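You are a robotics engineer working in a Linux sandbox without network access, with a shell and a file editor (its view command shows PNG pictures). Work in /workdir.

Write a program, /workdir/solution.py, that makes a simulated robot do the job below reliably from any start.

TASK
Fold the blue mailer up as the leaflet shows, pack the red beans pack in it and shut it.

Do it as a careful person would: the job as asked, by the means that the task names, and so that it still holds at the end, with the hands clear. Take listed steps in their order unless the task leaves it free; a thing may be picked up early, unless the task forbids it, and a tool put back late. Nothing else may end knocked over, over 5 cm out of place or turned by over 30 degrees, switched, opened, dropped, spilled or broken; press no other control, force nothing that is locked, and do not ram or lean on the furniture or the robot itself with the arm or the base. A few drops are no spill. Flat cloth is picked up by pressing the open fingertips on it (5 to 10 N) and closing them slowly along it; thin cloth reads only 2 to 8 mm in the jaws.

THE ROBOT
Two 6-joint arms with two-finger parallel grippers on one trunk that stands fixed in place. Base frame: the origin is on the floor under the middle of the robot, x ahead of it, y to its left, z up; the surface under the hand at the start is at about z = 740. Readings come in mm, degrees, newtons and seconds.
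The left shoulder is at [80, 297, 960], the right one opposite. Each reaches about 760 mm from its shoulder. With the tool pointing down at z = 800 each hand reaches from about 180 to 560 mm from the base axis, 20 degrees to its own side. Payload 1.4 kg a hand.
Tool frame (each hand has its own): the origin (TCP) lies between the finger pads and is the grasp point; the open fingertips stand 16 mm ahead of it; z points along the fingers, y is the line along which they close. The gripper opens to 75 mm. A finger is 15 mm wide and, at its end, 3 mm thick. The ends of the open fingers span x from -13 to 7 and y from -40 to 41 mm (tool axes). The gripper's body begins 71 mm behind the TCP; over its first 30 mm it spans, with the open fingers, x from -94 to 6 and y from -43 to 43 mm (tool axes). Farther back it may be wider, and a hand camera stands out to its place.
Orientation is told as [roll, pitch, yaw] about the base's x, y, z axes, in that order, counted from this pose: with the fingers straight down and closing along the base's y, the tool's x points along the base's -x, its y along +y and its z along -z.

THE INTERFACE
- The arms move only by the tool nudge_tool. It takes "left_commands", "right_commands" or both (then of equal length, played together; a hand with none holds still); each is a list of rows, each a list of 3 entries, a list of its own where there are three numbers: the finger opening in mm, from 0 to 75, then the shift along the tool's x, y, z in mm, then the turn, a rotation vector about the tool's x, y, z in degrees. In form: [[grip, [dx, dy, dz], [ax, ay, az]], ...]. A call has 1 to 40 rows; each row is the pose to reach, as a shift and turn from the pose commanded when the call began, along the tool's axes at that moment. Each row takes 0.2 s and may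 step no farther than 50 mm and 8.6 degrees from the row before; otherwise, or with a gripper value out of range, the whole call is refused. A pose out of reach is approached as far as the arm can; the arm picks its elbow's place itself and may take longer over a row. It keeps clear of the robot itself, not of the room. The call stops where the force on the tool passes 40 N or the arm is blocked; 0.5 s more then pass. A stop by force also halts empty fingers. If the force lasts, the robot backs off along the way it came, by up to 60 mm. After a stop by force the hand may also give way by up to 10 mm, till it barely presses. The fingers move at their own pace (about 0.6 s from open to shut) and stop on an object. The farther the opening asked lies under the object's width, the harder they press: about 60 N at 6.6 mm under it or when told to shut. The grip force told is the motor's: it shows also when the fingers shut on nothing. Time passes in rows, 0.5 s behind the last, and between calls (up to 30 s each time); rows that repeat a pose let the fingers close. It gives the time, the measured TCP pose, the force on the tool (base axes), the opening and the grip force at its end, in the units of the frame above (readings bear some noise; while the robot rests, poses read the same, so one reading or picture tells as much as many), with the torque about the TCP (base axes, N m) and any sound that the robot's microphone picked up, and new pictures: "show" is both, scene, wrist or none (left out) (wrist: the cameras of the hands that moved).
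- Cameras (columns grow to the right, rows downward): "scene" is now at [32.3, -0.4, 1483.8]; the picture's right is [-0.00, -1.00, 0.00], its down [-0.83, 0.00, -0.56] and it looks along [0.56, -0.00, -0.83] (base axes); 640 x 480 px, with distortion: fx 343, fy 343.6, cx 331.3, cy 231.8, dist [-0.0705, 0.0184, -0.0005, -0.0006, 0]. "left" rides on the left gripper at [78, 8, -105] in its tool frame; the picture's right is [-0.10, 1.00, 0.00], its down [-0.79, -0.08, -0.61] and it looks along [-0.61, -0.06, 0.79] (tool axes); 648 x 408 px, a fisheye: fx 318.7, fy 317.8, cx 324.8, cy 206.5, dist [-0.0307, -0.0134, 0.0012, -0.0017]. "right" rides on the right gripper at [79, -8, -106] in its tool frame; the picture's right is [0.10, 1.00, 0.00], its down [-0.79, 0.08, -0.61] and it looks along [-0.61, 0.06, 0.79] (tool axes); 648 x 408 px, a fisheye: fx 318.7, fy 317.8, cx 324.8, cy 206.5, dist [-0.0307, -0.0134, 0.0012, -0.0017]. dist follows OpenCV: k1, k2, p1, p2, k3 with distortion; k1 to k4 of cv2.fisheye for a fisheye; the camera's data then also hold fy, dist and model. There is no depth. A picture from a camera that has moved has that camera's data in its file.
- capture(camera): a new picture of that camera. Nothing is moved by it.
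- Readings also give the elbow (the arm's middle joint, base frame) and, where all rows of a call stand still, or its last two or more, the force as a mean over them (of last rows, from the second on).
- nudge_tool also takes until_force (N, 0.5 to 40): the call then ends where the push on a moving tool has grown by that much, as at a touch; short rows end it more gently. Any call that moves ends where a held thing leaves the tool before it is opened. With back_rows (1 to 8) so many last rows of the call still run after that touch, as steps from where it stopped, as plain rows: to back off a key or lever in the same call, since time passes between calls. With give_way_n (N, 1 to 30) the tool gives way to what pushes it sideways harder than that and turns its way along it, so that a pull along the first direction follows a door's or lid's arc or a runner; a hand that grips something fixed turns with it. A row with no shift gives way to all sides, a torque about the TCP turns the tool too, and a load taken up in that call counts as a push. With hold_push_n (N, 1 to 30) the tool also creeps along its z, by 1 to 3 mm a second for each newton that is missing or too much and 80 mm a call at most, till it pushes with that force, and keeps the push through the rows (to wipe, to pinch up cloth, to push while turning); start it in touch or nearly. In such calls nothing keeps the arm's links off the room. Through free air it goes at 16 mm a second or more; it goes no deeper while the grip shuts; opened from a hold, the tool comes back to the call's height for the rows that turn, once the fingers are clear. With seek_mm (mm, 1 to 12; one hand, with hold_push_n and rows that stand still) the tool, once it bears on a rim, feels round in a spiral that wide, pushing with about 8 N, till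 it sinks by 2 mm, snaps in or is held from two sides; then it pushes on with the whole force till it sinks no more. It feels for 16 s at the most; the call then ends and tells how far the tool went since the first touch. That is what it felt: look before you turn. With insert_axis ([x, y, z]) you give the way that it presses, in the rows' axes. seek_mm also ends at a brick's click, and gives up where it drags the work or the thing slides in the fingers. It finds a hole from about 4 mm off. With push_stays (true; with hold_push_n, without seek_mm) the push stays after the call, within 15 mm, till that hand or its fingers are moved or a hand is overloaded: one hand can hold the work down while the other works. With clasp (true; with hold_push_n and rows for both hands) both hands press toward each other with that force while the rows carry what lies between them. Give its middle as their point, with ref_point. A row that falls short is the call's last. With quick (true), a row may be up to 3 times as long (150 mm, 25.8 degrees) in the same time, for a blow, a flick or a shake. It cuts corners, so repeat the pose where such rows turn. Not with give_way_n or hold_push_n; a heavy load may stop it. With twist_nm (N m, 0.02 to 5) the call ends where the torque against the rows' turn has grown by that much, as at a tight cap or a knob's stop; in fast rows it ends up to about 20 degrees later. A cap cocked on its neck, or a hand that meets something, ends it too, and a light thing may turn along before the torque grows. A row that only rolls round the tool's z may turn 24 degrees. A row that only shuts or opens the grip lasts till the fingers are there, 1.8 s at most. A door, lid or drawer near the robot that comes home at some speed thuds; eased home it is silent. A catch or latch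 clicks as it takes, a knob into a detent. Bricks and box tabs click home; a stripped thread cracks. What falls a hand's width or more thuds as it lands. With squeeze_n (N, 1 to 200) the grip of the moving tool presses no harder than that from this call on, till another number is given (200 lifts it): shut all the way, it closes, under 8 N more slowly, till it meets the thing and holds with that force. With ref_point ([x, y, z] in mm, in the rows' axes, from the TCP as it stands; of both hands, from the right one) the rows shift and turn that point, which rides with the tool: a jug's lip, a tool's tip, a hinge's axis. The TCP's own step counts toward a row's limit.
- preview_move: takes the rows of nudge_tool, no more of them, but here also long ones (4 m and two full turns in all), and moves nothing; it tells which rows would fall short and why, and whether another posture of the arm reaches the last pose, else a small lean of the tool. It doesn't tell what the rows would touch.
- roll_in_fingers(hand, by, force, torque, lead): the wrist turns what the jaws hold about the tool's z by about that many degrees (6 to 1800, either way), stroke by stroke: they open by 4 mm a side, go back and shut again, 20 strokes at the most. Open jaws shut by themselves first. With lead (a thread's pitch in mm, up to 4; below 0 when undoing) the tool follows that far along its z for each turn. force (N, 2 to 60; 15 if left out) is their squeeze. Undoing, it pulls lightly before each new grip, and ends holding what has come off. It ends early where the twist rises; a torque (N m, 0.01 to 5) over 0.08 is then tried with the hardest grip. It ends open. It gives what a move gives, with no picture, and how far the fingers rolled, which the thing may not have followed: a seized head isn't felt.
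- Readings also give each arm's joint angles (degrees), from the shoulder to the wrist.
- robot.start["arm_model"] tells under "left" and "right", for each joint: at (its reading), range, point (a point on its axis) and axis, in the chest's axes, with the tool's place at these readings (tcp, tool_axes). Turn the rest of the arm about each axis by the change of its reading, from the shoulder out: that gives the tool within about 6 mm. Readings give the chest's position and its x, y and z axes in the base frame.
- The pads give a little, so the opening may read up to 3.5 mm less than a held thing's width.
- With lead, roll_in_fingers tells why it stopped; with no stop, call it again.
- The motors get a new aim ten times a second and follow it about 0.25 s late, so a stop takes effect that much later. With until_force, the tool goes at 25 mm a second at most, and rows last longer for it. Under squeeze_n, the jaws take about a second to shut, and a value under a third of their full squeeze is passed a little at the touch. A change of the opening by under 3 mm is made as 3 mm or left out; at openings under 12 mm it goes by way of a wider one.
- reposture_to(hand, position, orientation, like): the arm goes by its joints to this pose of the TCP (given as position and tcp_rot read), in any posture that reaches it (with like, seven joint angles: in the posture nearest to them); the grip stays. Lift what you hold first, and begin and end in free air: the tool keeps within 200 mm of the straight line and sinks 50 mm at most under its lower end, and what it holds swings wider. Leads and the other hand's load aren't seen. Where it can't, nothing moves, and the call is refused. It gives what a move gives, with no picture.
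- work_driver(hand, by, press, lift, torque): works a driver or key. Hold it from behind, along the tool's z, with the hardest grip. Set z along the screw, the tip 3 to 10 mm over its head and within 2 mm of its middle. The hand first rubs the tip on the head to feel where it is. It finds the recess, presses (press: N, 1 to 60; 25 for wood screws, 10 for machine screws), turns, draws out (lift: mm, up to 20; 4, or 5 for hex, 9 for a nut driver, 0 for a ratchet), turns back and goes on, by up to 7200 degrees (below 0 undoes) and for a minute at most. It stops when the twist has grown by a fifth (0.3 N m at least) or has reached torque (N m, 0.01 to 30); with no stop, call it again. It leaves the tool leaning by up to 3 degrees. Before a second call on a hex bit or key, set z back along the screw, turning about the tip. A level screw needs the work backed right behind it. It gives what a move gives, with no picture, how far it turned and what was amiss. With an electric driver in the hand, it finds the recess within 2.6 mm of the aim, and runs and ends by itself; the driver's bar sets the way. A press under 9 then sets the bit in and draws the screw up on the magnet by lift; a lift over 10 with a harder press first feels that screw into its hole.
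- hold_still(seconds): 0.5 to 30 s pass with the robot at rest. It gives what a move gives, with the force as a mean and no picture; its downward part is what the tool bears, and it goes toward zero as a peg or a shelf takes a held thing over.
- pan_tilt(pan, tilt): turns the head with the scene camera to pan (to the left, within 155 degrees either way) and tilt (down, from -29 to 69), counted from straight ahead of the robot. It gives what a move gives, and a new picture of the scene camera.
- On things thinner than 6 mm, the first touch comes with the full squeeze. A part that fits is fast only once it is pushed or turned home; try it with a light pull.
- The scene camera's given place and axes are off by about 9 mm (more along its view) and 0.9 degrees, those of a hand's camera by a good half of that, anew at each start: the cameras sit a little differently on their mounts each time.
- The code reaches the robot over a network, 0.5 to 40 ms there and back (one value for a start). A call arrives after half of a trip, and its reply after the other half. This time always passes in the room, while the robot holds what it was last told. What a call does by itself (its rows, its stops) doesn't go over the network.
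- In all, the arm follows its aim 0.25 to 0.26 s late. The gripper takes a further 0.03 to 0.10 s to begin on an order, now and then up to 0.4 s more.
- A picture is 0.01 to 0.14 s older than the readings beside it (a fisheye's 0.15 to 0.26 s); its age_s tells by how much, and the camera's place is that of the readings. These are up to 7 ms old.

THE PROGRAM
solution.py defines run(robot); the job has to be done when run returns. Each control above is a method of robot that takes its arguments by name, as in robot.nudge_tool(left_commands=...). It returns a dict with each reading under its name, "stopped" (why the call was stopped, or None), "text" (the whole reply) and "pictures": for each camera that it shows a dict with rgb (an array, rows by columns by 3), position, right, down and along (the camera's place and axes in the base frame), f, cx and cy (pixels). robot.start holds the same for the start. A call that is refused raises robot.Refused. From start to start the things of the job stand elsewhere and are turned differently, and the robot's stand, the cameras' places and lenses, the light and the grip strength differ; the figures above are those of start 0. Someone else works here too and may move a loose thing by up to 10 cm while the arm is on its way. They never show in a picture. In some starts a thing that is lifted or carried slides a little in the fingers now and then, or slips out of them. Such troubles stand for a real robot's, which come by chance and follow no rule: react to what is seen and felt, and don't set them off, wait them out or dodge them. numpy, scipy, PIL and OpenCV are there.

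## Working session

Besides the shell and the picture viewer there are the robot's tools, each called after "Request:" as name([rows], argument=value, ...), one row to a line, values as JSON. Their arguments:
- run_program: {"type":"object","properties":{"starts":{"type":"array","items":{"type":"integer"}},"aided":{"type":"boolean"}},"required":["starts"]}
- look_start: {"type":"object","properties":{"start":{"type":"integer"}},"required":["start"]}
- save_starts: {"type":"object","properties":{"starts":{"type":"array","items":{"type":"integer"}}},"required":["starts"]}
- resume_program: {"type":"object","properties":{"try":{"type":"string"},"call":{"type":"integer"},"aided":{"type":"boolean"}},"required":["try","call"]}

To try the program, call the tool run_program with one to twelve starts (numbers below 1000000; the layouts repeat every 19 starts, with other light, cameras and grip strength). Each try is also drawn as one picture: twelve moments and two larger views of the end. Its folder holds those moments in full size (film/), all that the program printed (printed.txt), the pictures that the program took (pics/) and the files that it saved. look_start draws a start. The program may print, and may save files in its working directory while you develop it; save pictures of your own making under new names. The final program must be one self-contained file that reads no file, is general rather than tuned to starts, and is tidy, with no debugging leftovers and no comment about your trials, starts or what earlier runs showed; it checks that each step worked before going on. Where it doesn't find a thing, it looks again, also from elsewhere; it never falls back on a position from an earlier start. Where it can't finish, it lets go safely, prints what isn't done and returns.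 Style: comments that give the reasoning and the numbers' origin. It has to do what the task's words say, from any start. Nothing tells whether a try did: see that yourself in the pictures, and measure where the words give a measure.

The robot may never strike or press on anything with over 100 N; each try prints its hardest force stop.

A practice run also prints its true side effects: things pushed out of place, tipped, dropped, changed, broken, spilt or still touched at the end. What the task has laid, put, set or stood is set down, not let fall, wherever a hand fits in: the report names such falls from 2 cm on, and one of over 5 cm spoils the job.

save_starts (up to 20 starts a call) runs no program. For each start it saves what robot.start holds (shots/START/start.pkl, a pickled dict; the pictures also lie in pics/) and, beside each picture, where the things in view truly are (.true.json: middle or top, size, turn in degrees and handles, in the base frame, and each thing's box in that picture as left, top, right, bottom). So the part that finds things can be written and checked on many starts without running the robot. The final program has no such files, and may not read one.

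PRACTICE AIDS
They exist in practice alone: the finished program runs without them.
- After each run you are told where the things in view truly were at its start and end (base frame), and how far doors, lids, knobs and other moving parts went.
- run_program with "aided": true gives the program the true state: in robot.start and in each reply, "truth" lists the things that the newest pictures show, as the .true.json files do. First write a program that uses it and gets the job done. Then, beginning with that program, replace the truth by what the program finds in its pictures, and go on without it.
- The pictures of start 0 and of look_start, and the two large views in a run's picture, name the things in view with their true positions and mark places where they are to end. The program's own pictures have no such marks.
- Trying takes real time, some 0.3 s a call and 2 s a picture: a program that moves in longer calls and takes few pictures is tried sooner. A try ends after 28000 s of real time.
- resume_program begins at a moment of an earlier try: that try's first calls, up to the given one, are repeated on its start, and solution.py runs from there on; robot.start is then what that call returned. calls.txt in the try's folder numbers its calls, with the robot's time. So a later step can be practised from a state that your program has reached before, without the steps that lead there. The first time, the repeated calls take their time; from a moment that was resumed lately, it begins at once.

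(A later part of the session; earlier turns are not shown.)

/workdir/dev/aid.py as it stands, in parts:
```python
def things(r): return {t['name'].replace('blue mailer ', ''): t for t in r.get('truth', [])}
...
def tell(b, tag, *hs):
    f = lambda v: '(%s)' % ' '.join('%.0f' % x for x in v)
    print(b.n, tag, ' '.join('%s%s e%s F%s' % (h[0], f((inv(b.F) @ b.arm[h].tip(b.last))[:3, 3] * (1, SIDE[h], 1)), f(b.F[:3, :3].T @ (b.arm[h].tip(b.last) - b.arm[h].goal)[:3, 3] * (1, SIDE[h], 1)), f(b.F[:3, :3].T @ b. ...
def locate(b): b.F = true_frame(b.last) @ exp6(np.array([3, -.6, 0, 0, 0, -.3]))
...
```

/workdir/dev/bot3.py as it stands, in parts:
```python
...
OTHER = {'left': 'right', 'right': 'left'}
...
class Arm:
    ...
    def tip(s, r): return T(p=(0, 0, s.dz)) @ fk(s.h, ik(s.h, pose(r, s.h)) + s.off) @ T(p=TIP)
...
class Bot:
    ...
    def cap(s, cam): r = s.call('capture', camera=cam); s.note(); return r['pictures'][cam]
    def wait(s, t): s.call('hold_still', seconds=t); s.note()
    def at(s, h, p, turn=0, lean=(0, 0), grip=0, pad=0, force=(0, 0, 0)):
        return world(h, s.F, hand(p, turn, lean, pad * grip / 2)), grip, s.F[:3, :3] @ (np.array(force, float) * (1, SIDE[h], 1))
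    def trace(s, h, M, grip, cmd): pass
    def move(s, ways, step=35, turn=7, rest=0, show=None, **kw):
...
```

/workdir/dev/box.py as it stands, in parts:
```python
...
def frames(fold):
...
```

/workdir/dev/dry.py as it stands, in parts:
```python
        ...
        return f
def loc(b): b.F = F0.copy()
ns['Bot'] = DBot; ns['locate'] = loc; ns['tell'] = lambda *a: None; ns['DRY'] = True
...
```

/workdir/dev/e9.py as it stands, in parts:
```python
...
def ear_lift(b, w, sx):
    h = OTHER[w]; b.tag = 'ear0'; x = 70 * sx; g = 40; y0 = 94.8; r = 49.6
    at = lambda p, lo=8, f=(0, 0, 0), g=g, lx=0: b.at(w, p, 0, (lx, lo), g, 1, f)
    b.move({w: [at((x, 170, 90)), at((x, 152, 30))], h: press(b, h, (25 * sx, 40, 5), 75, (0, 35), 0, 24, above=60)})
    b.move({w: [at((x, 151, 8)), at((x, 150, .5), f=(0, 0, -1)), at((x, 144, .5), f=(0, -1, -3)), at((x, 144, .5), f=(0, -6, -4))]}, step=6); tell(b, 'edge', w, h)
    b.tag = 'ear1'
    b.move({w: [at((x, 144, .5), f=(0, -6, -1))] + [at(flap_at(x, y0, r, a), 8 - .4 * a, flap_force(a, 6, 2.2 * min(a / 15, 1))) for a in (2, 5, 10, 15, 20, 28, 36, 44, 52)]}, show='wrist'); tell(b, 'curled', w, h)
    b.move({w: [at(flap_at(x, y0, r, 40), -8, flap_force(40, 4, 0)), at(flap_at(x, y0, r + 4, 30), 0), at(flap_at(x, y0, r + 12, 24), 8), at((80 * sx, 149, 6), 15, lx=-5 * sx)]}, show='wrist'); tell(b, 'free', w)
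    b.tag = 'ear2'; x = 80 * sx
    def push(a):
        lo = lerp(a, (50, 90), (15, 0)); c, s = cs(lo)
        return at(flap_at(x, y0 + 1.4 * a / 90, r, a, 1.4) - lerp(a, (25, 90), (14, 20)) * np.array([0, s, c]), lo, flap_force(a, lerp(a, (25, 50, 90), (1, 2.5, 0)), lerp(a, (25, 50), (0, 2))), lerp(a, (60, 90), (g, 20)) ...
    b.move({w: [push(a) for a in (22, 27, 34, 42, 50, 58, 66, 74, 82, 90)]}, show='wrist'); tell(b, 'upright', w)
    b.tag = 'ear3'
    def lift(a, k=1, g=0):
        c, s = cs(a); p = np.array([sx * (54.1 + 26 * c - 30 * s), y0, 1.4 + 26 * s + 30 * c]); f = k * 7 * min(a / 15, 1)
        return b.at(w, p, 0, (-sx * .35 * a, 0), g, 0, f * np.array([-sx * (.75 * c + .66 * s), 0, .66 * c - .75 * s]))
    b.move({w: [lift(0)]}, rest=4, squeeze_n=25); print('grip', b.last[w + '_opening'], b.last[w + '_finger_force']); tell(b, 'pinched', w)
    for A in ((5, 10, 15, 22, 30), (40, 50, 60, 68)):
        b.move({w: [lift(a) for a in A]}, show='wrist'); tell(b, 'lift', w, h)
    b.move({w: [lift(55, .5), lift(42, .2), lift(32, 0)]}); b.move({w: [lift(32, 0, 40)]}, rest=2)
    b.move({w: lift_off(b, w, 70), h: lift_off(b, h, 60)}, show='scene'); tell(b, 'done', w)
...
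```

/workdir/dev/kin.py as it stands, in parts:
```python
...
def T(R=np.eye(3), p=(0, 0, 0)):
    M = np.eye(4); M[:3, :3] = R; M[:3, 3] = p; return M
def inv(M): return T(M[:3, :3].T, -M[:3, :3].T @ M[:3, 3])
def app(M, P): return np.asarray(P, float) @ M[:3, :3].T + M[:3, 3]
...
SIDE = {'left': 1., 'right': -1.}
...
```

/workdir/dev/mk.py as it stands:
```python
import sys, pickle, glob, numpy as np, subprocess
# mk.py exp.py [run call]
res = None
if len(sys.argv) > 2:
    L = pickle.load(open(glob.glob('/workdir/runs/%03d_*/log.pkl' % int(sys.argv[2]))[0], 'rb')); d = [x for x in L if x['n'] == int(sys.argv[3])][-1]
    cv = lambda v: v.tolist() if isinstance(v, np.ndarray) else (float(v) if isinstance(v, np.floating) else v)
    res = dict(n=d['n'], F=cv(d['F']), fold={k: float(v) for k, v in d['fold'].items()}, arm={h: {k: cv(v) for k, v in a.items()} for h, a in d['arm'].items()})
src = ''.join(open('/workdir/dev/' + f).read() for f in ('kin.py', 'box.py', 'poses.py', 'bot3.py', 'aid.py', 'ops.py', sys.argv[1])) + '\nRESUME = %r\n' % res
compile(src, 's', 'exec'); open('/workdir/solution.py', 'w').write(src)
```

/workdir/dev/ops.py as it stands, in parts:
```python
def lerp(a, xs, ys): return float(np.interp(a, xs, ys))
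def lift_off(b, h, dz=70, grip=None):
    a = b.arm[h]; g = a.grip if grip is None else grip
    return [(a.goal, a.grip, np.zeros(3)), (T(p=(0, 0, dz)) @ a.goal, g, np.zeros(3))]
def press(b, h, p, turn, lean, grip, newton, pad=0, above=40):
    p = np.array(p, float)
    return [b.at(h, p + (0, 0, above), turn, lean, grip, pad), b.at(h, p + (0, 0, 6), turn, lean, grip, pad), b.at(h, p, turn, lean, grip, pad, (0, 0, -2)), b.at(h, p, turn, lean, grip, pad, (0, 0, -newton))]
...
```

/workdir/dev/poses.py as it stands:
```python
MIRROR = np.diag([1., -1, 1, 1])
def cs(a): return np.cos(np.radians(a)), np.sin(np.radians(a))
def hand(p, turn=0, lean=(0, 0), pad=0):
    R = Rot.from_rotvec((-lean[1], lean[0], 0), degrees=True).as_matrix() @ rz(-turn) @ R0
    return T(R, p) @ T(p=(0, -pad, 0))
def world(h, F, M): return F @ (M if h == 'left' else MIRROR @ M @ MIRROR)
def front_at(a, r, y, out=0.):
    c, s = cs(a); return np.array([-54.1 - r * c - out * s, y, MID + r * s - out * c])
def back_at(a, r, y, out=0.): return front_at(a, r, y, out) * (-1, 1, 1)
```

```bash
cd /workdir/dev; sed -i 's/g=g, lx=0: b.at(w, p, 0/g=g, lx=5 * (sx < 0): b.at(w, p, 0/; s/-sx \* .35 \* a/-sx * .4 * a/; s/(40, 50, 60, 68)/(40, 50, 58, 65)/' e9.py; python3 mk.py e9.py 18 8 && python3 dry.py
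```

```text
grip 75.0 0.1
grip 75.0 0.1
real 0
sim time 43
ear0 l n50 J29: tip/fearL -2@24, tip/bearL -2@47, tip/outerL 3@23
ear0 r n31 J48: 
ear1 l n33 J34: tip/fearL -2@0, tip/bearL -2@16, tip/outerL 3@0, cam/beam 19@15
ear2 l n20 J39: tip/bearL 3@10, tip/fearL 3@0, cam/beam 19@0
ear3 l n44 J24: 
ear3 r n16 J57: 
```

Request:
resume_program(try="018_start18", call=8, aided=true)

```text
start 18: the program ran to its end; ended at 60 s after 22 calls; force stops 0; side effects: none; picture: runs/030_start18/film.png
truly, at the start (base frame, mm): blue mailer middle [321.0, 96.0, 741.0], turned -74.0 degrees; red beans pack middle [412.0, -306.0, 758.0], turned -111.0 degrees; blue mailer inside top [325.0, 97.0, 743.0], turned -74.0 degrees; carrying knob middle [332.0, -491.0, 755.0], turned -90.0 degrees; blue mailer left outer wall middle [287.0, 221.0, 741.0], turned to -0.0 degrees (shut 90.0, open 0.0); toothpick cup middle [352.0, -571.0, 774.0], turned -90.0 degrees; blue mailer front wall middle [239.0, 73.0, 741.0], turned to 0.0 degrees (shut 90.0, open 0.0); blue mailer left front ear middle [209.0, 188.0, 741.0], turned to -0.0 degrees (shut 90.0, open 0.0); blue mailer back wall middle [404.0, 119.0, 741.0], turned to -0.0 degrees (shut 90.0, open 0.0); blue mailer left back ear middle [371.0, 233.0, 741.0], turned to 0.0 degrees (shut 90.0, open 0.0); blue mailer left wall top middle [277.0, 255.0, 741.0], turned to 0.0 degrees (shut 90.0, open 0.0); cayenne shaker middle [422.0, -501.0, 774.0], turned -90.0 degrees; blue mailer left inner wall middle [268.0, 288.0, 741.0], turned to 0.0 degrees (shut 90.0, open 0.0); blue mailer right outer wall middle [356.0, -29.0, 741.0], turned to -0.0 degrees (shut 90.0, open 0.0); blue mailer lid middle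 [485.0, 141.0, 741.0], turned to -0.0 degrees (shut 90.0, open 0.0); blue mailer left lid wing middle [455.0, 247.0, 741.0], turned to 0.0 degrees (shut 90.0, open 0.0)
truly, at the end (base frame, mm): blue mailer middle [327.0, 56.0, 748.0], turned -84.0 degrees; red beans pack middle [412.0, -306.0, 758.0], turned -111.0 degrees; blue mailer inside top [331.0, 57.0, 749.0], turned -84.0 degrees; blue mailer back wall middle [412.0, 66.0, 742.0], turned to 7.5 degrees (shut 90.0, open 0.0); blue mailer left back ear middle [398.0, 175.0, 760.0], turned to 48.4 degrees (shut 90.0, open 0.0); blue mailer right outer wall middle [342.0, -73.0, 748.0], turned to 0.0 degrees (shut 90.0, open 0.0); blue mailer right back ear middle [424.0, -53.0, 742.0], turned to 0.0 degrees (shut 90.0, open 0.0); blue mailer right wall top middle [346.0, -108.0, 748.0], turned to 0.1 degrees (shut 90.0, open 0.0); blue mailer front wall middle [243.0, 47.0, 759.0], turned to 0.0 degrees (shut 90.0, open 0.0); blue mailer left outer wall middle [313.0, 185.0, 748.0], turned to 0.0 degrees (shut 90.0, open 0.0); blue mailer right front ear middle [257.0, -71.0, 758.0], turned to 0.0 degrees (shut 90.0, open 0.0); blue mailer left lid wing middle [483.0, 184.0, 743.0], turned to 0.0 degrees (shut 90.0, open 0.0); blue mailer left wall top middle [309.0, 220.0, 748.0], turned to 0.1 degrees (shut 90.0, open 0.0); blue mailer lid middle [495.0, 75.0, 743.0], turned to 0.0 degrees (shut 90.0, open 0.0); blue mailer right inner wall middle [349.0, -142.0, 748.0], turned to -0.0 degrees (shut 90.0, open 0.0); blue mailer right lid wing middle [508.0, -35.0, 743.0], turned to 0.0 degrees (shut 90.0, open 0.0)
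truly, parts that move: blue mailer left outer wall turns from 90 (shut) to 0 (open) degrees: -0 at the start, -0 to -0 on the way, 0 at the end; blue mailer front wall turns from 90 (shut) to 0 (open) degrees: 0 at the start, 0 to 0 on the way, 0 at the end; blue mailer left front ear turns from 90 (shut) to 0 (open) degrees: -0 at the start, -0 to 1.2 on the way, 1.2 at the end; blue mailer back wall turns from 90 (shut) to 0 (open) degrees: -0 at the start, -0 to 27.3 on the way, 7.5 at the end; blue mailer left back ear turns from 90 (shut) to 0 (open) degrees: 0 at the start, 0 to 98.8 on the way, 48.4 at the end; blue mailer left wall top turns from 90 (shut) to 0 (open) degrees: 0 at the start, 0 to 0.1 on the way, 0.1 at the end; blue mailer left inner wall turns from 90 (shut) to 0 (open) degrees: 0 at the start, 0 to 0 on the way, -0 at the end; blue mailer right outer wall turns from 90 (shut) to 0 (open) degrees: -0 at the start, -0 to -0 on the way, 0 at the end
10 edge l(-70 124 3) e(-1 -0 -1) F(-2 7 6) r(-35 49 -2) e(-10 9 -7) F(-2 2 25) | M(336 61 741)1 t0 
11 curled l(-55 73 29) e(15 -33 -7) F(-3 3 0) r(-35 49 -2) e(-10 9 -7) F(-2 1 26) | lfe=1 
12 free l(-80 130 11) e(-0 1 -0) F(1 -1 2) | 
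13 upright l(-75 76 32) e(5 -10 1) F(-3 3 0) | 
grip 0.2 0.3
14 pinched l(-78 94 32) e(2 -1 0) F(2 -2 -2) | 
15 lift l(-11 83 39) e(50 -12 -1) F(-4 1 0) r(-35 49 -2) e(-10 9 -7) F(-1 1 25) | 
16 lift l(9 87 20) e(47 -7 -18) F(-5 1 2) r(-35 49 -2) e(-10 9 -7) F(-1 2 26) | 
19 done l(-60 95 110) e(0 0 -1) F(-0 0 -2) | M(336 61 742)1 t0 
21 edge l(69 124 2) e(-1 0 -1) F(-2 7 5) r(16 47 -0) e(-9 7 -5) F(-0 0 26) | M(336 61 741)1 t0 
22 curled l(69 103 37) e(-1 -3 2) F(-4 7 5) r(16 47 -0) e(-9 7 -5) F(-0 0 26) | lbe=57 
23 free l(80 130 11) e(1 1 -0) F(3 -1 -1) | lbe=26 
24 upright l(80 83 30) e(0 -3 -1) F(-1 3 -1) | lbe=99 
grip 2.3 24.4
25 pinched l(80 98 29) e(0 4 -3) F(1 -0 -1) | lbe=90 
26 lift l(51 101 33) e(-11 6 -7) F(9 0 -3) r(11 48 -1) e(-14 8 -6) F(-1 1 26) | M(326 58 741)7 t0 bw=11 
27 lift l(39 101 37) e(1 6 -1) F(10 1 2) r(11 48 -1) e(-14 8 -6) F(-1 2 28) | M(325 57 741)7 t0 bw=27 lbe=88 
30 done l(61 96 109) e(0 1 -2) F(4 -1 -1) | M(327 56 748)6 t7 bw=8 lbe=48 
real 90
```

```bash
cd /workdir/dev; cat > e8.py <<'E'
def flap_at(x, y0, r, a, z0=.5):
    c, s = cs(a); return np.array([x, y0 + r * c, z0 + r * s])
def flap_force(a, P, Q):
    c, s = cs(a); return (0, -P * c - Q * s, Q * c - P * s)
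def work(b):
    w, h = 'left', 'right'; b.tag = 'x'; x = 80; y0 = 94.8; r = 49.6
    b.move({w: [b.at(w, (x, 170, 90), 0, (0, 8), 40, 1)], h: press(b, h, (30, 35, 5), 75, (0, 35), 0, 25, above=60)})
    for lo, lx, yaw, down, g, k in ((8, 0, 0, 4, 40, .4), (8, 6, 0, 4, 40, .4), (8, 6, 8, 4, 40, .4), (8, 6, -8, 4, 40, .4), (3.5, 0, 0, 12, 75, 0), (8, 0, 0, 12, 40, .4), (3.5, 0, 0, 4, 75, .8), (15, 0, 0, 12, 40, 0)):
        at = lambda p, f=(0, 0, 0), a=0: b.at(w, p, yaw, (lx, lo - k * a), g, 1, f)
        b.move({w: [at((x, 151, 20)), at((x, 151, 6)), at((x, 150, .5), (0, 0, -1)), at((x, 144, .5), (0, -1, -3)), at((x, 144, .5), (0, -3, -down)), at((x, 144, .5), (0, -7, -down))]}, step=8)
        z0 = app(inv(b.F) @ b.arm[w].tip(b.last), (0, g / 2, 0))[2]
        arc = lambda a, P: at(flap_at(x, y0, r, a), flap_force(a, P, 2.2 * a / 15), a)
        b.move({w: [at((x, 144, .5), (0, -7, -1))] + [arc(a, 7) for a in (2, 5, 8, 10)]}); out = ''
        for P in (7, 5, 4, 3, 2, 1):
            b.move({w: [arc(10, P)]}, show='wrist'); p = app(inv(b.F) @ b.arm[w].tip(b.last), (0, g / 2, 0)); a = things(b.last).get('left back ear', {}).get('now', -9)
            out += ' | P%d y%.1f z%.1f a%.1f' % (P, p[1], p[2], a)
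            if a < 2: break
        b.move({w: [at((x, 146, 16)), at((x, 151, 20))]})
        print((lo, lx, yaw, down, g, k), 'z0 %.1f' % z0, out)
E
python3 mk.py e8.py 18 8
```

```text
(no output)
```

Request:
resume_program(try="018_start18", call=8, aided=true)

```text
start 18: the program ran to its end; ended at 90 s after 62 calls; force stops 0; side effects: kit box is still touched; picture: runs/031_start18/film.png
truly, at the start (base frame, mm): blue mailer middle [321.0, 96.0, 741.0], turned -74.0 degrees; red beans pack middle [412.0, -306.0, 758.0], turned -111.0 degrees; blue mailer inside top [325.0, 97.0, 743.0], turned -74.0 degrees; carrying knob middle [332.0, -491.0, 755.0], turned -90.0 degrees; blue mailer left outer wall middle [287.0, 221.0, 741.0], turned to -0.0 degrees (shut 90.0, open 0.0); toothpick cup middle [352.0, -571.0, 774.0], turned -90.0 degrees; blue mailer front wall middle [239.0, 73.0, 741.0], turned to 0.0 degrees (shut 90.0, open 0.0); blue mailer left front ear middle [209.0, 188.0, 741.0], turned to -0.0 degrees (shut 90.0, open 0.0); blue mailer back wall middle [404.0, 119.0, 741.0], turned to -0.0 degrees (shut 90.0, open 0.0); blue mailer left back ear middle [371.0, 233.0, 741.0], turned to 0.0 degrees (shut 90.0, open 0.0); blue mailer left wall top middle [277.0, 255.0, 741.0], turned to 0.0 degrees (shut 90.0, open 0.0); cayenne shaker middle [422.0, -501.0, 774.0], turned -90.0 degrees; blue mailer left inner wall middle [268.0, 288.0, 741.0], turned to 0.0 degrees (shut 90.0, open 0.0); blue mailer right outer wall middle [356.0, -29.0, 741.0], turned to -0.0 degrees (shut 90.0, open 0.0); blue mailer lid middle [485.0, 141.0, 741.0], turned to -0.0 degrees (shut 90.0, open 0.0); blue mailer left lid wing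 middle [455.0, 247.0, 741.0], turned to 0.0 degrees (shut 90.0, open 0.0)
truly, at the end (base frame, mm): blue mailer middle [336.0, 61.0, 741.0], turned -89.0 degrees; red beans pack middle [412.0, -306.0, 758.0], turned -111.0 degrees; blue mailer inside top [340.0, 61.0, 743.0], turned -89.0 degrees; blue mailer left back ear middle [418.0, 181.0, 742.0], turned to 0.0 degrees (shut 90.0, open 0.0); blue mailer back wall middle [421.0, 63.0, 741.0], turned to 0.0 degrees (shut 90.0, open 0.0); blue mailer right outer wall middle [338.0, -69.0, 741.0], turned to 0.0 degrees (shut 90.0, open 0.0); blue mailer right back ear middle [422.0, -56.0, 742.0], turned to 0.0 degrees (shut 90.0, open 0.0); blue mailer left outer wall middle [333.0, 191.0, 741.0], turned to -0.0 degrees (shut 90.0, open 0.0); blue mailer left lid wing middle [503.0, 174.0, 742.0], turned to 0.0 degrees (shut 90.0, open 0.0); blue mailer left wall top middle [333.0, 226.0, 742.0], turned to 0.1 degrees (shut 90.0, open 0.0); blue mailer left inner wall middle [332.0, 260.0, 742.0], turned to -0.0 degrees (shut 90.0, open 0.0); blue mailer right wall top middle [339.0, -104.0, 742.0], turned to 0.1 degrees (shut 90.0, open 0.0); blue mailer front wall middle [251.0, 59.0, 742.0], turned to 0.0 degrees (shut 90.0, open 0.0); blue mailer right front ear middle [254.0, -59.0, 742.0], turned to 0.0 degrees (shut 90.0, open 0.0); blue mailer lid middle [505.0, 64.0, 742.0], turned to -0.0 degrees (shut 90.0, open 0.0); blue mailer right inner wall middle [339.0, -138.0, 742.0], turned to -0.0 degrees (shut 90.0, open 0.0)
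truly, parts that move: blue mailer left outer wall turns from 90 (shut) to 0 (open) degrees: -0 at the start, -0 to -0 on the way, -0 at the end; blue mailer front wall turns from 90 (shut) to 0 (open) degrees: 0 at the start, 0 to 0 on the way, 0 at the end; blue mailer left front ear turns from 90 (shut) to 0 (open) degrees: -0 at the start, -0 to -0 on the way, 0 at the end; blue mailer back wall turns from 90 (shut) to 0 (open) degrees: -0 at the start, -0 to -0 on the way, 0 at the end; blue mailer left back ear turns from 90 (shut) to 0 (open) degrees: 0 at the start, 0 to 13 on the way, 0 at the end; blue mailer left wall top turns from 90 (shut) to 0 (open) degrees: 0 at the start, 0 to 0.1 on the way, 0.1 at the end; blue mailer left inner wall turns from 90 (shut) to 0 (open) degrees: 0 at the start, 0 to 0 on the way, -0 at the end; blue mailer right outer wall turns from 90 (shut) to 0 (open) degrees: -0 at the start, -0 to -0 on the way, 0 at the end
(8, 0, 0, 4, 40, 0.4) z0 -1.0  | P7 y142.7 z9.0 a10.7 | P5 y143.5 z9.7 a11.4 | P4 y143.8 z10.0 a11.6 | P3 y144.0 z10.7 a12.5 | P2 y144.4 z10.8 a12.6 | P1 y142.2 z11.3 a0.0
(8, 6, 0, 4, 40, 0.4) z0 0.1  | P7 y108.0 z10.0 a0.6
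(8, 6, 8, 4, 40, 0.4) z0 -0.5  | P7 y143.9 z5.8 a6.7 | P5 y144.4 z7.1 a8.1 | P4 y144.7 z8.7 a10.0 | P3 y145.0 z8.8 a10.1 | P2 y145.4 z9.0 a10.1 | P1 y146.0 z9.1 a10.2
(8, 6, -8, 4, 40, 0.4) z0 0.0  | P7 y107.9 z13.5 a-0.0
(3.5, 0, 0, 12, 75, 0) z0 -2.0  | P7 y142.6 z8.9 a11.0 | P5 y143.5 z9.6 a11.5 | P4 y143.9 z10.2 a12.2 | P3 y144.2 z10.4 a12.5 | P2 y144.5 z10.9 a13.0 | P1 y144.9 z11.1 a13.0
(8, 0, 0, 12, 40, 0.4) z0 -1.9  | P7 y142.9 z7.8 a8.9 | P5 y143.5 z9.2 a11.0 | P4 y143.7 z10.3 a12.3 | P3 y144.0 z10.5 a12.4 | P2 y144.4 z10.5 a12.5 | P1 y143.7 z10.9 a0.0
(3.5, 0, 0, 4, 75, 0.8) z0 -1.2  | P7 y142.6 z9.6 a12.1 | P5 y143.5 z9.8 a12.3 | P4 y143.8 z10.1 a12.5 | P3 y144.1 z10.2 a12.5 | P2 y144.3 z10.3 a12.6 | P1 y141.1 z9.8 a-0.0
(15, 0, 0, 12, 40, 0) z0 -1.3  | P7 y142.6 z9.1 a10.4 | P5 y143.2 z9.9 a11.3 | P4 y143.5 z10.0 a11.4 | P3 y143.6 z10.1 a11.6 | P2 y137.8 z12.5 a0.0
real 184
```

```bash
cd /workdir/dev
cat > e8.py <<'E'
def work(b):
    w, h = 'left', 'right'; b.tag = 'x'
    b.move({w: [b.at(w, (-105, 80, 110), 90, (-8, 0), 36, -1), b.at(w, (-121, 30, 50), 90, (-8, 0), 36, -1)]})
    b.move({h: press(b, h, (36, 24, 5), 60, (10, 37), 0, 29, above=60)})
    for ph, lo, yaw, down, g in ((8, 6, 8, 5, 36), (8, -6, -8, 5, 36), (8, 0, 0, 5, 36), (4, 6, 8, 5, 60), (4, 6, 8, 12, 60), (8, 12, 12, 5, 40), (8, 6, 8, 12, 36)):
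        at = lambda p, f=(0, 0, 0): b.at(w, p, 90 + yaw, (-ph, lo), g, -1, f)
        b.move({w: [at((-123, 30, 20)), at((-123, 30, 6)), at((-122, 30, .5), (0, 0, -1)), at((-116, 30, .5), (1, 0, -3)), at((-116, 30, .5), (3, 0, -down)), at((-116, 30, .5), (7, 0, -down))]}, step=8)
        z0 = app(inv(b.F) @ b.arm[w].tip(b.last), (0, -g / 2, 0))[2]
        def arc(a, P):
            Q = 5 * min(a / 15, 1); c, s = cs(a)
            return at(front_at(a, 62, 30) - (0, 0, 1), (P * c + Q * s, 0, Q * c - P * s))
        b.move({w: [at((-116, 30, .5), (7, 0, -1))] + [arc(a, 8) for a in (2, 5, 8, 10)]}); out = ''
        for P in (8, 6, 5, 4, 3, 2):
            b.move({w: [arc(10, P)]}, show='wrist'); p = app(inv(b.F) @ b.arm[w].tip(b.last), (0, -g / 2, 0)); a = things(b.last).get('front wall', {}).get('now', -9)
            out += ' | P%d x%.1f z%.1f a%.1f' % (P, p[0], p[2], a)
            if a < 2: break
        b.move({w: [at((-118, 30, 18)), at((-123, 30, 20))]}); locate(b)
        print((ph, lo, yaw, down, g), 'z0 %.1f' % z0, out, b.F[:2, 3])
E
python3 mk.py e8.py 18 8; sed -i "s/^def loc(b)/ns['things'] = lambda r: {'front wall': dict(now=5)}\ndef loc(b)/" dry.py; python3 dry.py | tail -3
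```

```text
sim time 71
x l n173 J33: tip/front -3@131, plate/beam 5@129, base/beam 8@129, l4c-fore/other 20@48, finW-l4b/other 23@92
x r n17 J50: 
```

```bash
cd /workdir/dev; sed -i 's/(8, 6, 8, 5, 36), (8, -6, -8, 5, 36), (8, 0, 0, 5, 36), (4, 6, 8, 5, 60), (4, 6, 8, 12, 60), (8, 12, 12, 5, 40), (8, 6, 8, 12, 36)/(6, 6, 7, 5, 46), (8, -6, -8, 5, 36), (8, 0, 0, 5, 36), (4, 6, 7, 5, 60), (4, 6, 7, 12, 60), (6, 6, 7, 12, 46)/; s/^        at = lambda p, f=(0, 0, 0): b.at(w, p, 90 + yaw/        b.tag = str((ph, lo, down)); at = lambda p, f=(0, 0, 0): b.at(w, p, 90 + yaw/' e8.py; python3 mk.py e8.py 18 8; python3 dry.py | tail -8
```

```text
x l n10 J41: 
x r n17 J50: 
(6, 6, 5) l n24 J41: tip/front -2@7, base/beam 19@23
(8, -6, 5) l n23 J45: tip/front -3@6, l4c-fore/other 20@14
(8, 0, 5) l n22 J45: tip/front -2@5
(4, 6, 5) l n22 J43: tip/front -2@5, finW-l4b/other 22@13
(4, 6, 12) l n25 J43: tip/front -2@4, finW-l4b/other 22@16
(6, 6, 12) l n25 J41: tip/front -2@4, base/beam 19@2, plate/beam 20@2
```

Request:
resume_program(try="018_start18", call=8, aided=true)

```text
start 18: the program ran to its end; ended at 55 s after 25 calls; force stops 0; side effects: kit box is still touched; picture: runs/032_start18/film.png
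truly, at the start (base frame, mm): blue mailer middle [321.0, 96.0, 741.0], turned -74.0 degrees; red beans pack middle [412.0, -306.0, 758.0], turned -111.0 degrees; blue mailer inside top [325.0, 97.0, 743.0], turned -74.0 degrees; carrying knob middle [332.0, -491.0, 755.0], turned -90.0 degrees; blue mailer left outer wall middle [287.0, 221.0, 741.0], turned to -0.0 degrees (shut 90.0, open 0.0); toothpick cup middle [352.0, -571.0, 774.0], turned -90.0 degrees; blue mailer front wall middle [239.0, 73.0, 741.0], turned to 0.0 degrees (shut 90.0, open 0.0); blue mailer left front ear middle [209.0, 188.0, 741.0], turned to -0.0 degrees (shut 90.0, open 0.0); blue mailer back wall middle [404.0, 119.0, 741.0], turned to -0.0 degrees (shut 90.0, open 0.0); blue mailer left back ear middle [371.0, 233.0, 741.0], turned to 0.0 degrees (shut 90.0, open 0.0); blue mailer left wall top middle [277.0, 255.0, 741.0], turned to 0.0 degrees (shut 90.0, open 0.0); cayenne shaker middle [422.0, -501.0, 774.0], turned -90.0 degrees; blue mailer left inner wall middle [268.0, 288.0, 741.0], turned to 0.0 degrees (shut 90.0, open 0.0); blue mailer right outer wall middle [356.0, -29.0, 741.0], turned to -0.0 degrees (shut 90.0, open 0.0); blue mailer lid middle [485.0, 141.0, 741.0], turned to -0.0 degrees (shut 90.0, open 0.0); blue mailer left lid wing middle [455.0, 247.0, 741.0], turned to 0.0 degrees (shut 90.0, open 0.0)
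truly, at the end (base frame, mm): blue mailer middle [338.0, 61.0, 741.0], turned -90.0 degrees; red beans pack middle [412.0, -306.0, 758.0], turned -111.0 degrees; blue mailer inside top [342.0, 61.0, 743.0], turned -90.0 degrees; blue mailer front wall middle [253.0, 61.0, 742.0], turned to 0.3 degrees (shut 90.0, open 0.0); blue mailer back wall middle [424.0, 61.0, 742.0], turned to 0.0 degrees (shut 90.0, open 0.0); blue mailer right back ear middle [423.0, -57.0, 742.0], turned to 0.0 degrees (shut 90.0, open 0.0); blue mailer left front ear middle [254.0, 180.0, 742.0], turned to 0.0 degrees (shut 90.0, open 0.0); blue mailer right outer wall middle [339.0, -69.0, 742.0], turned to 0.1 degrees (shut 90.0, open 0.0); blue mailer right wall top middle [339.0, -104.0, 742.0], turned to 0.1 degrees (shut 90.0, open 0.0); blue mailer lid middle [508.0, 62.0, 742.0], turned to -0.0 degrees (shut 90.0, open 0.0); blue mailer left outer wall middle [338.0, 191.0, 742.0], turned to 0.1 degrees (shut 90.0, open 0.0); blue mailer right front ear middle [254.0, -58.0, 742.0], turned to 0.0 degrees (shut 90.0, open 0.0); blue mailer right lid wing middle [508.0, -49.0, 742.0], turned to 0.0 degrees (shut 90.0, open 0.0); blue mailer left back ear middle [422.0, 180.0, 742.0], turned to 0.0 degrees (shut 90.0, open 0.0); blue mailer right inner wall middle [339.0, -138.0, 742.0], turned to -0.0 degrees (shut 90.0, open 0.0); blue mailer left wall top middle [338.0, 226.0, 742.0], turned to 0.1 degrees (shut 90.0, open 0.0)
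truly, parts that move: blue mailer left outer wall turns from 90 (shut) to 0 (open) degrees: -0 at the start, -0 to 0.1 on the way, 0.1 at the end; blue mailer front wall turns from 90 (shut) to 0 (open) degrees: 0 at the start, 0 to 9.6 on the way, 0.3 at the end; blue mailer left front ear turns from 90 (shut) to 0 (open) degrees: -0 at the start, -0 to -0 on the way, 0 at the end; blue mailer back wall turns from 90 (shut) to 0 (open) degrees: -0 at the start, -0 to -0 on the way, 0 at the end; blue mailer left back ear turns from 90 (shut) to 0 (open) degrees: 0 at the start, 0 to 0 on the way, 0 at the end; blue mailer left wall top turns from 90 (shut) to 0 (open) degrees: 0 at the start, 0 to 0.1 on the way, 0.1 at the end; blue mailer left inner wall turns from 90 (shut) to 0 (open) degrees: 0 at the start, 0 to 0 on the way, 0 at the end; blue mailer right outer wall turns from 90 (shut) to 0 (open) degrees: -0 at the start, -0 to 0.1 on the way, 0.1 at the end
(6, 6, 7, 5, 46) z0 0.5  | P8 x-65.0 z26.2 a0.2 [339.   60.5]
(8, -6, -8, 5, 36) z0 0.7  | P8 x-68.1 z23.4 a0.0 [340.   60.5]
(8, 0, 0, 5, 36) z0 0.2  | P8 x-111.7 z11.0 a9.6 | P6 x-100.3 z16.8 a0.0 [340.   60.5]
(4, 6, 7, 5, 60) z0 -0.0  | P8 x-60.7 z26.3 a0.2 [340.   60.5]
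(4, 6, 7, 12, 60) z0 -0.3  | P8 x-63.9 z21.9 a0.3 [341.   60.4]
32 (6, 6, 12) left hand out of reach, approached as far as the arm can: row 2 (row 2: the arm would meet the robot's body; short by 7.0 mm and 1.0 degrees)
TROUBLE (6, 6, 12): short
33 end l(-101 29 18) e(-7 1 14) F(1 -0 -0) r(28 31 -5) e(-6 8 -10) F(1 -1 29) | M(338 61 741)0 t0 
real 82
```

```bash
cd /workdir/dev
python3 - <<'E'
s=open('bot3.py').read()
s=s.replace("""    def at(s, h, p, turn=0, lean=(0, 0), grip=0, pad=0, force=(0, 0, 0)):
        return world(h, s.F, hand(p, turn, lean, pad * grip / 2)), grip, s.F[:3, :3] @ (np.array(force, float) * (1, SIDE[h], 1))""","""    def at(s, h, p, turn=0, lean=(0, 0), grip=0, pad=0, force=(0, 0, 0), on=np.eye(4)):
        return world(h, s.F, on @ hand(p, turn, lean, pad * grip / 2)), grip, s.F[:3, :3] @ (on[:3, :3] @ np.array(force, float) * (1, SIDE[h], 1))""")
open('bot3.py','w').write(s)
s=open('poses.py').read()
s+='''def wall(sx, a): return frames({'front': a, 'back': a})['back' if sx > 0 else 'front']
def flap_at(x, y0, r, a, z0=.5):
    c, s = cs(a); return np.array([x, y0 + r * c, z0 + r * s])
def flap_force(a, P, Q):
    c, s = cs(a); return (0, -P * c - Q * s, Q * c - P * s)
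'''
open('poses.py','w').write(s)
E
cat > e9.py <<'E'
def curl(b, w, x, y0, r, P, Q, top=52):
    g = 40; b.tag = 'curl'
    at = lambda p, f=(0, 0, 0), a=0: b.at(w, p, lerp(a, (15, 40), (8, 0)), (lerp(a, (15, 40), (6, 3)), 8 - .4 * a), g, 1, f)
    e = y0 + r
    b.move({w: [at((x, e + 8, 30))]})
    b.move({w: [at((x, e + 7, 8)), at((x, e + 6, .5), (0, 0, -1)), at((x, e, .5), (0, -1, -3)), at((x, e, .5), (0, -P, -5)), at((x, e, .5), (0, -P, -1))]
            + [at(flap_at(x, y0, r, a), flap_force(a, P, Q * min(a / 15, 1)), a) for a in [2, 5, 10, 15, 20] + list(range(28, top + 1, 8))]}, step=8, show='wrist'); tell(b, 'curled', w)
    rest = .5 * top - 3
    b.move({w: [at(flap_at(x, y0, r, top - 12), flap_force(top - 12, .6 * P, 0), top - 12), at(flap_at(x, y0, r + 4, rest + 7), a=20), at(flap_at(x, y0, r + 12, rest))]}, show='wrist'); tell(b, 'free', w)
def ear_lift(b, w, sx):
    h = OTHER[w]; b.tag = 'ear0'; y0 = 94.8; r = 49.6; g = 40
    b.move({w: [b.at(w, (80 * sx, 170, 90), 8, (6, 8), g, 1)], h: press(b, h, (25 * sx, 20, 5), 75, (0, 35), 0, 25, above=60)})
    curl(b, w, 80 * sx, y0, r, 5, 2)
    b.tag = 'ear2'; x = 84 * sx; lx, top = (20, 58) if sx > 0 else (-5, 48)
    def push(a):
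        lo = lerp(a, (50, 90), (15, 0)); c, s = cs(lo)
        return b.at(w, flap_at(x, y0 + 1.4 * a / 90, r, a, 1.4) - lerp(a, (25, 90), (14, 22)) * np.array([0, s, c]), 0, (lerp(a, (25, 90), (5, lx)), lo), lerp(a, (60, 90), (g, 20)), 1, flap_force(a, lerp(a, (25, 50, 90), (1, 2, 0)), lerp(a, (25, 50), (0, 1))))
    b.move({w: [b.at(w, (x, 149, 6), 0, (5, 15), g, 1)] + [push(a) for a in (22, 27, 34, 42, 50, 58, 66, 74, 82, 90)]}, show='wrist'); tell(b, 'upright', w)
    b.tag = 'ear3'
    lift = lambda a, k=1, g=0: b.at(w, (x, y0, 28), 0, (lx, 0), g, 0, k * min(a / 15, 1) * np.array([-2 * sx, 0, 4]), wall(sx, a))
    b.move({w: [lift(0)]}, rest=4, squeeze_n=30); print('grip', b.last[w + '_opening'], b.last[w + '_finger_force']); tell(b, 'pinched', w)
    for A in ((5, 10, 15, 22, 30), np.linspace(38, top, 3)):
        b.move({w: [lift(a) for a in A]}, show='wrist'); tell(b, 'lift', w, h)
    rest = .5 * top - 3; b.fold['back' if sx > 0 else 'front'] = rest
    b.move({w: [lift(top - 12, .5), lift(rest, 0)]}); b.move({w: [lift(rest, 0, 40)]}, rest=2, show='wrist'); tell(b, 'open', w)
    b.tag = 'flat'
    flat = lambda a, f=0: b.at(w, flap_at(x, y0, 36, a, 3), 0, (lx, lerp(a, (0, 90), (10, 0))), 40, -1, flap_force(a, 0, -f), wall(sx, rest))
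    b.move({w: [flat(a, lerp(a, (0, 50), (2, 0))) for a in (75, 60, 45, 30, 15, 5, -6)]}, rest=3, show='wrist'); tell(b, 'flat', w)
    b.move({w: [flat(15), flat(40)] + [(T(p=(0, 0, 50)) @ flat(40)[0], 40, np.zeros(3))], h: lift_off(b, h, 60)}, show='scene'); tell(b, 'done', w)
def work(b):
    ear_lift(b, 'left', -1); locate(b)
    ear_lift(b, 'left', 1)
E
python3 mk.py e9.py 18 8 && python3 dry.py
```

```text
grip 75.0 0.1
grip 75.0 0.1
real 0
sim time 50
ear0 l n30 J26: 
ear0 r n30 J49: 
curl l n48 J28: tip/fearL -2@6, tip/bearL -2@30, plate/other 16@18, cam/beam 16@5, j5/other 19@18, base/other 20@18
ear2 l n24 J5: tip/fearL 3@2, tip/bearL 3@14, plate/other 16@11, cam/beam 19@1
ear3 l n36 J6: 
flat l n36 J34: tip/bearL -2@24, tip/fearL -2@6
flat r n22 J60: 
```

```bash
cd /workdir/dev; sed -i 's/(20, 58) if sx > 0/(10, 50) if sx > 0/; s/(6, 3)), 8 - .4/(7, 4)), 8 - .4/; s/(25 \* sx, 20, 5), 75/(25 * sx, 25, 5), 75/' e9.py; python3 mk.py e9.py 18 8 && python3 dry.py | tail -7
```

```text
ear0 l n30 J26: 
ear0 r n30 J49: 
curl l n48 J26: tip/fearL -2@6, tip/bearL -2@30, cam/beam 18@5, plate/other 21@18, base/other 22@18
ear2 l n24 J24: tip/fearL 3@2, tip/bearL 3@14, cam/beam 19@1, plate/other 21@11
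ear3 l n34 J7: 
flat l n36 J34: tip/bearL -2@24, tip/fearL -2@6
flat r n22 J59: 
```

Request:
resume_program(try="018_start18", call=8, aided=true)

```text
start 18: the program ran to its end; ended at 69 s after 24 calls; force stops 0; side effects: none; picture: runs/033_start18/film.png
truly, at the start (base frame, mm): blue mailer middle [321.0, 96.0, 741.0], turned -74.0 degrees; red beans pack middle [412.0, -306.0, 758.0], turned -111.0 degrees; blue mailer inside top [325.0, 97.0, 743.0], turned -74.0 degrees; carrying knob middle [332.0, -491.0, 755.0], turned -90.0 degrees; blue mailer left outer wall middle [287.0, 221.0, 741.0], turned to -0.0 degrees (shut 90.0, open 0.0); toothpick cup middle [352.0, -571.0, 774.0], turned -90.0 degrees; blue mailer front wall middle [239.0, 73.0, 741.0], turned to 0.0 degrees (shut 90.0, open 0.0); blue mailer left front ear middle [209.0, 188.0, 741.0], turned to -0.0 degrees (shut 90.0, open 0.0); blue mailer back wall middle [404.0, 119.0, 741.0], turned to -0.0 degrees (shut 90.0, open 0.0); blue mailer left back ear middle [371.0, 233.0, 741.0], turned to 0.0 degrees (shut 90.0, open 0.0); blue mailer left wall top middle [277.0, 255.0, 741.0], turned to 0.0 degrees (shut 90.0, open 0.0); cayenne shaker middle [422.0, -501.0, 774.0], turned -90.0 degrees; blue mailer left inner wall middle [268.0, 288.0, 741.0], turned to 0.0 degrees (shut 90.0, open 0.0); blue mailer right outer wall middle [356.0, -29.0, 741.0], turned to -0.0 degrees (shut 90.0, open 0.0); blue mailer lid middle [485.0, 141.0, 741.0], turned to -0.0 degrees (shut 90.0, open 0.0); blue mailer left lid wing middle [455.0, 247.0, 741.0], turned to 0.0 degrees (shut 90.0, open 0.0)
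truly, at the end (base frame, mm): blue mailer middle [337.0, 61.0, 755.0], turned -88.0 degrees; red beans pack middle [412.0, -306.0, 758.0], turned -111.0 degrees; blue mailer inside top [341.0, 61.0, 755.0], turned -88.0 degrees; blue mailer left back ear middle [416.0, 181.0, 749.0], turned to 16.5 degrees (shut 90.0, open 0.0); blue mailer back wall middle [421.0, 63.0, 742.0], turned to 13.8 degrees (shut 90.0, open 0.0); blue mailer left outer wall middle [334.0, 191.0, 755.0], turned to 0.0 degrees (shut 90.0, open 0.0); blue mailer left wall top middle [333.0, 226.0, 755.0], turned to 0.1 degrees (shut 90.0, open 0.0); blue mailer right outer wall middle [341.0, -69.0, 755.0], turned to 0.0 degrees (shut 90.0, open 0.0); blue mailer front wall middle [257.0, 59.0, 782.0], turned to 14.6 degrees (shut 90.0, open 0.0); blue mailer left inner wall middle [332.0, 260.0, 755.0], turned to -0.0 degrees (shut 90.0, open 0.0); blue mailer right back ear middle [423.0, -56.0, 742.0], turned to 0.0 degrees (shut 90.0, open 0.0); blue mailer right front ear middle [261.0, -60.0, 782.0], turned to 0.0 degrees (shut 90.0, open 0.0); blue mailer left lid wing middle [502.0, 176.0, 742.0], turned to 0.0 degrees (shut 90.0, open 0.0); blue mailer right wall top middle [342.0, -104.0, 755.0], turned to 0.1 degrees (shut 90.0, open 0.0); blue mailer left front ear middle [258.0, 177.0, 788.0], turned to 16.0 degrees (shut 90.0, open 0.0); blue mailer lid middle [505.0, 66.0, 742.0], turned to 0.0 degrees (shut 90.0, open 0.0)
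truly, parts that move: blue mailer left outer wall turns from 90 (shut) to 0 (open) degrees: -0 at the start, -0 to -0 on the way, 0 at the end; blue mailer front wall turns from 90 (shut) to 0 (open) degrees: 0 at the start, 0 to 47.7 on the way, 14.6 at the end; blue mailer left front ear turns from 90 (shut) to 0 (open) degrees: -0 at the start, -1.1 to 90.5 on the way, 16 at the end; blue mailer back wall turns from 90 (shut) to 0 (open) degrees: -0 at the start, -0 to 49.4 on the way, 13.8 at the end; blue mailer left back ear turns from 90 (shut) to 0 (open) degrees: 0 at the start, -1.1 to 90.5 on the way, 16.5 at the end; blue mailer left wall top turns from 90 (shut) to 0 (open) degrees: 0 at the start, 0 to 0.1 on the way, 0.1 at the end; blue mailer left inner wall turns from 90 (shut) to 0 (open) degrees: 0 at the start, 0 to 0 on the way, -0 at the end; blue mailer right outer wall turns from 90 (shut) to 0 (open) degrees: -0 at the start, -0 to -0 on the way, 0 at the end
11 curled l(-80 105 36) e(0 -1 0) F(-2 7 6) | M(336 61 741)1 t0 lfe=54 
12 free l(-82 132 28) e(0 0 -0) F(1 -0 -0) | lfe=24 
13 upright l(-81 87 29) e(3 0 0) F(-2 4 1) | lfe=90 
grip 2.5 29.7
14 pinched l(-83 97 28) e(1 3 -0) F(2 -1 0) | 
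15 lift l(-67 98 39) e(-0 3 -1) F(-9 2 -2) r(-38 36 -2) e(-13 11 -7) F(-1 1 27) | fw=30 
16 lift l(-54 98 41) e(0 3 -1) F(-10 3 0) r(-37 36 -2) e(-12 11 -7) F(-1 2 28) | fw=48 
18 open l(-73 97 37) e(-0 3 -0) F(1 -0 -0) | fw=21 lfe=68 
19 flat l(-87 151 6) e(-3 1 -1) F(-0 0 3) | fw=14 lfe=-1 
20 done l(-73 142 82) e(0 -1 -2) F(0 1 -4) | M(336 61 742)1 t0 fw=14 lfe=16 
23 curled l(81 102 38) e(2 -4 3) F(-6 6 5) | M(336 61 741)1 t0 lbe=58 
24 free l(77 132 26) e(-0 0 -2) F(5 -1 -2) | lbe=26 
25 upright l(84 87 29) e(-0 1 0) F(-6 3 1) | lbe=90 
grip 2.5 30.3
26 pinched l(84 99 27) e(-0 4 -1) F(2 -1 -0) | 
27 lift l(66 96 38) e(-0 2 -1) F(7 -0 -2) r(15 34 -4) e(-10 9 -9) F(-1 0 28) | bw=30 
28 lift l(52 97 41) e(-1 2 -0) F(6 -2 -0) r(15 34 -4) e(-10 9 -9) F(-0 0 26) | bw=49 
30 open l(71 98 36) e(-1 4 -2) F(-0 -0 -0) | M(335 61 741)2 t0 bw=19 lbe=68 
31 flat l(84 151 6) e(0 1 -2) F(-4 -0 1) | bw=14 lbe=-1 
32 done l(72 142 83) e(-1 -1 -1) F(2 1 -2) | M(337 61 755)2 t14 lbe=16 
real 132
```

```bash
cd /workdir/dev
cat > e10.py <<'E'
def front_pusher(b, w, a, k=1., y=45):
    c, s = cs(a); H = lerp(a, (12, 18, 35, 50, 70, 90, 160), (3, 7, 7, 5, 4, 4, 1.5)); V = lerp(a, (12, 22, 45, 90, 160), (0, 2.5, 0, 0, -4))
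    p = front_at(a, 62.6, y, 1.4) - 12 * np.array([-.14, 0, .99]) if a < 82 else front_at(a, 50.6, y, 1.4)
    return b.at(w, p, 90, (-8, lerp(a, (30, 90), (0, 18))), 26, -1, (k * H, 0, k * V))
def work(b):
    w, h = 'left', 'right'; b.tag = 'f0'; b.fold = dict(front=14)
    b.move({w: [b.at(w, (-110, 80, 70), 90, (-5, 0), 26, -1), b.at(w, (-122, 45, 45), 90, (-8, 0), 26, -1)], h: press(b, h, (38, 30, 5), 70, (10, 35), 0, 25, above=60)})
    b.move({w: [b.at(w, (-122, 45, 25), 90, (-8, 0), 26, -1), b.at(w, (-121, 45, 3), 90, (-8, 0), 26, -1)]}); b.tag = 'f1'; b.fold = {}
    for A in ((14, 18, 24, 30, 38, 46), (54, 62, 70, 80, 90), (100, 110, 120), (130, 140, 145)):
        b.move({w: [front_pusher(b, w, a) for a in A]}, show='wrist'); tell(b, 'over', w, h)
    for t in (2, 8, 25):
        b.wait(t); b.cap(w); tell(b, 'held %d' % t, w)
        b.move({w: [front_pusher(b, w, a, k) for a, k in ((130, .7), (115, .4), (100, .1), (85, 0))] + [b.at(w, (-72, 45, 50), 90, (-8, 18), 40, -1)]}, show='wrist'); tell(b, 'free', w)
        b.wait(4); b.cap(w); tell(b, 'later')
        if t < 25: b.move({w: [front_pusher(b, w, a, k) for a, k in ((85, 0), (100, .3), (115, .6), (130, 1), (145, 1))]}, show='wrist'); tell(b, 'over', w)
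    b.wait(20); b.cap('scene'); tell(b, 'later')
E
python3 mk.py e10.py 33 20 && python3 dry.py
```

```text
real 0
sim time 93
f0 l n25 J34: tip/front -2@24, j5/other 9@7, plate/other 12@4, l4-plW/other 14@7, plate/beam 17@23, plW-finW/other 17@4, base/other 18@4
f0 r n23 J50: plate/other 13@7, l4-plW/other 15@7, base/other 17@4, plW-finW/other 20@4, fing/other 21@4
f1 l n43 J37: tip/front 0@1, plate/other 9@17, base/other 12@17, fing/other 15@17
```

```bash
cd /workdir/dev; python3 - <<'E'
s=open('e10.py').read()
s=s.replace("b.move({w: [b.at(w, (-110, 80, 70), 90, (-5, 0), 26, -1), b.at(w, (-122, 45, 45), 90, (-8, 0), 26, -1)], h: press(b, h, (38, 30, 5), 70, (10, 35), 0, 25, above=60)})","b.move({w: [b.at(w, (-100, 130, 80), 45, (-3, 5), 26, -1), b.at(w, (-110, 80, 70), 90, (-5, 0), 26, -1), b.at(w, (-122, 45, 45), 90, (-7, 0), 26, -1)], h: press(b, h, (38, 35, 5), 70, (10, 35), 0, 25, above=60)})").replace(' 45, ',' 55, ').replace('y=45','y=55').replace("(-100, 130, 80), 55,","(-100, 130, 80), 45,").replace('(-8,','(-7,').replace('(12, 22, 55, 90, 160)','(12, 22, 45, 90, 160)')
open('e10.py','w').write(s)
E
python3 mk.py e10.py 33 20 && python3 dry.py
```

```text
real 0
sim time 93
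f0 l n25 J36: tip/front -2@24, plate/beam 18@23
f0 r n23 J50: 
f1 l n43 J37: tip/front 0@1, base/other 12@17, plate/other 12@17, fing/other 15@17
```

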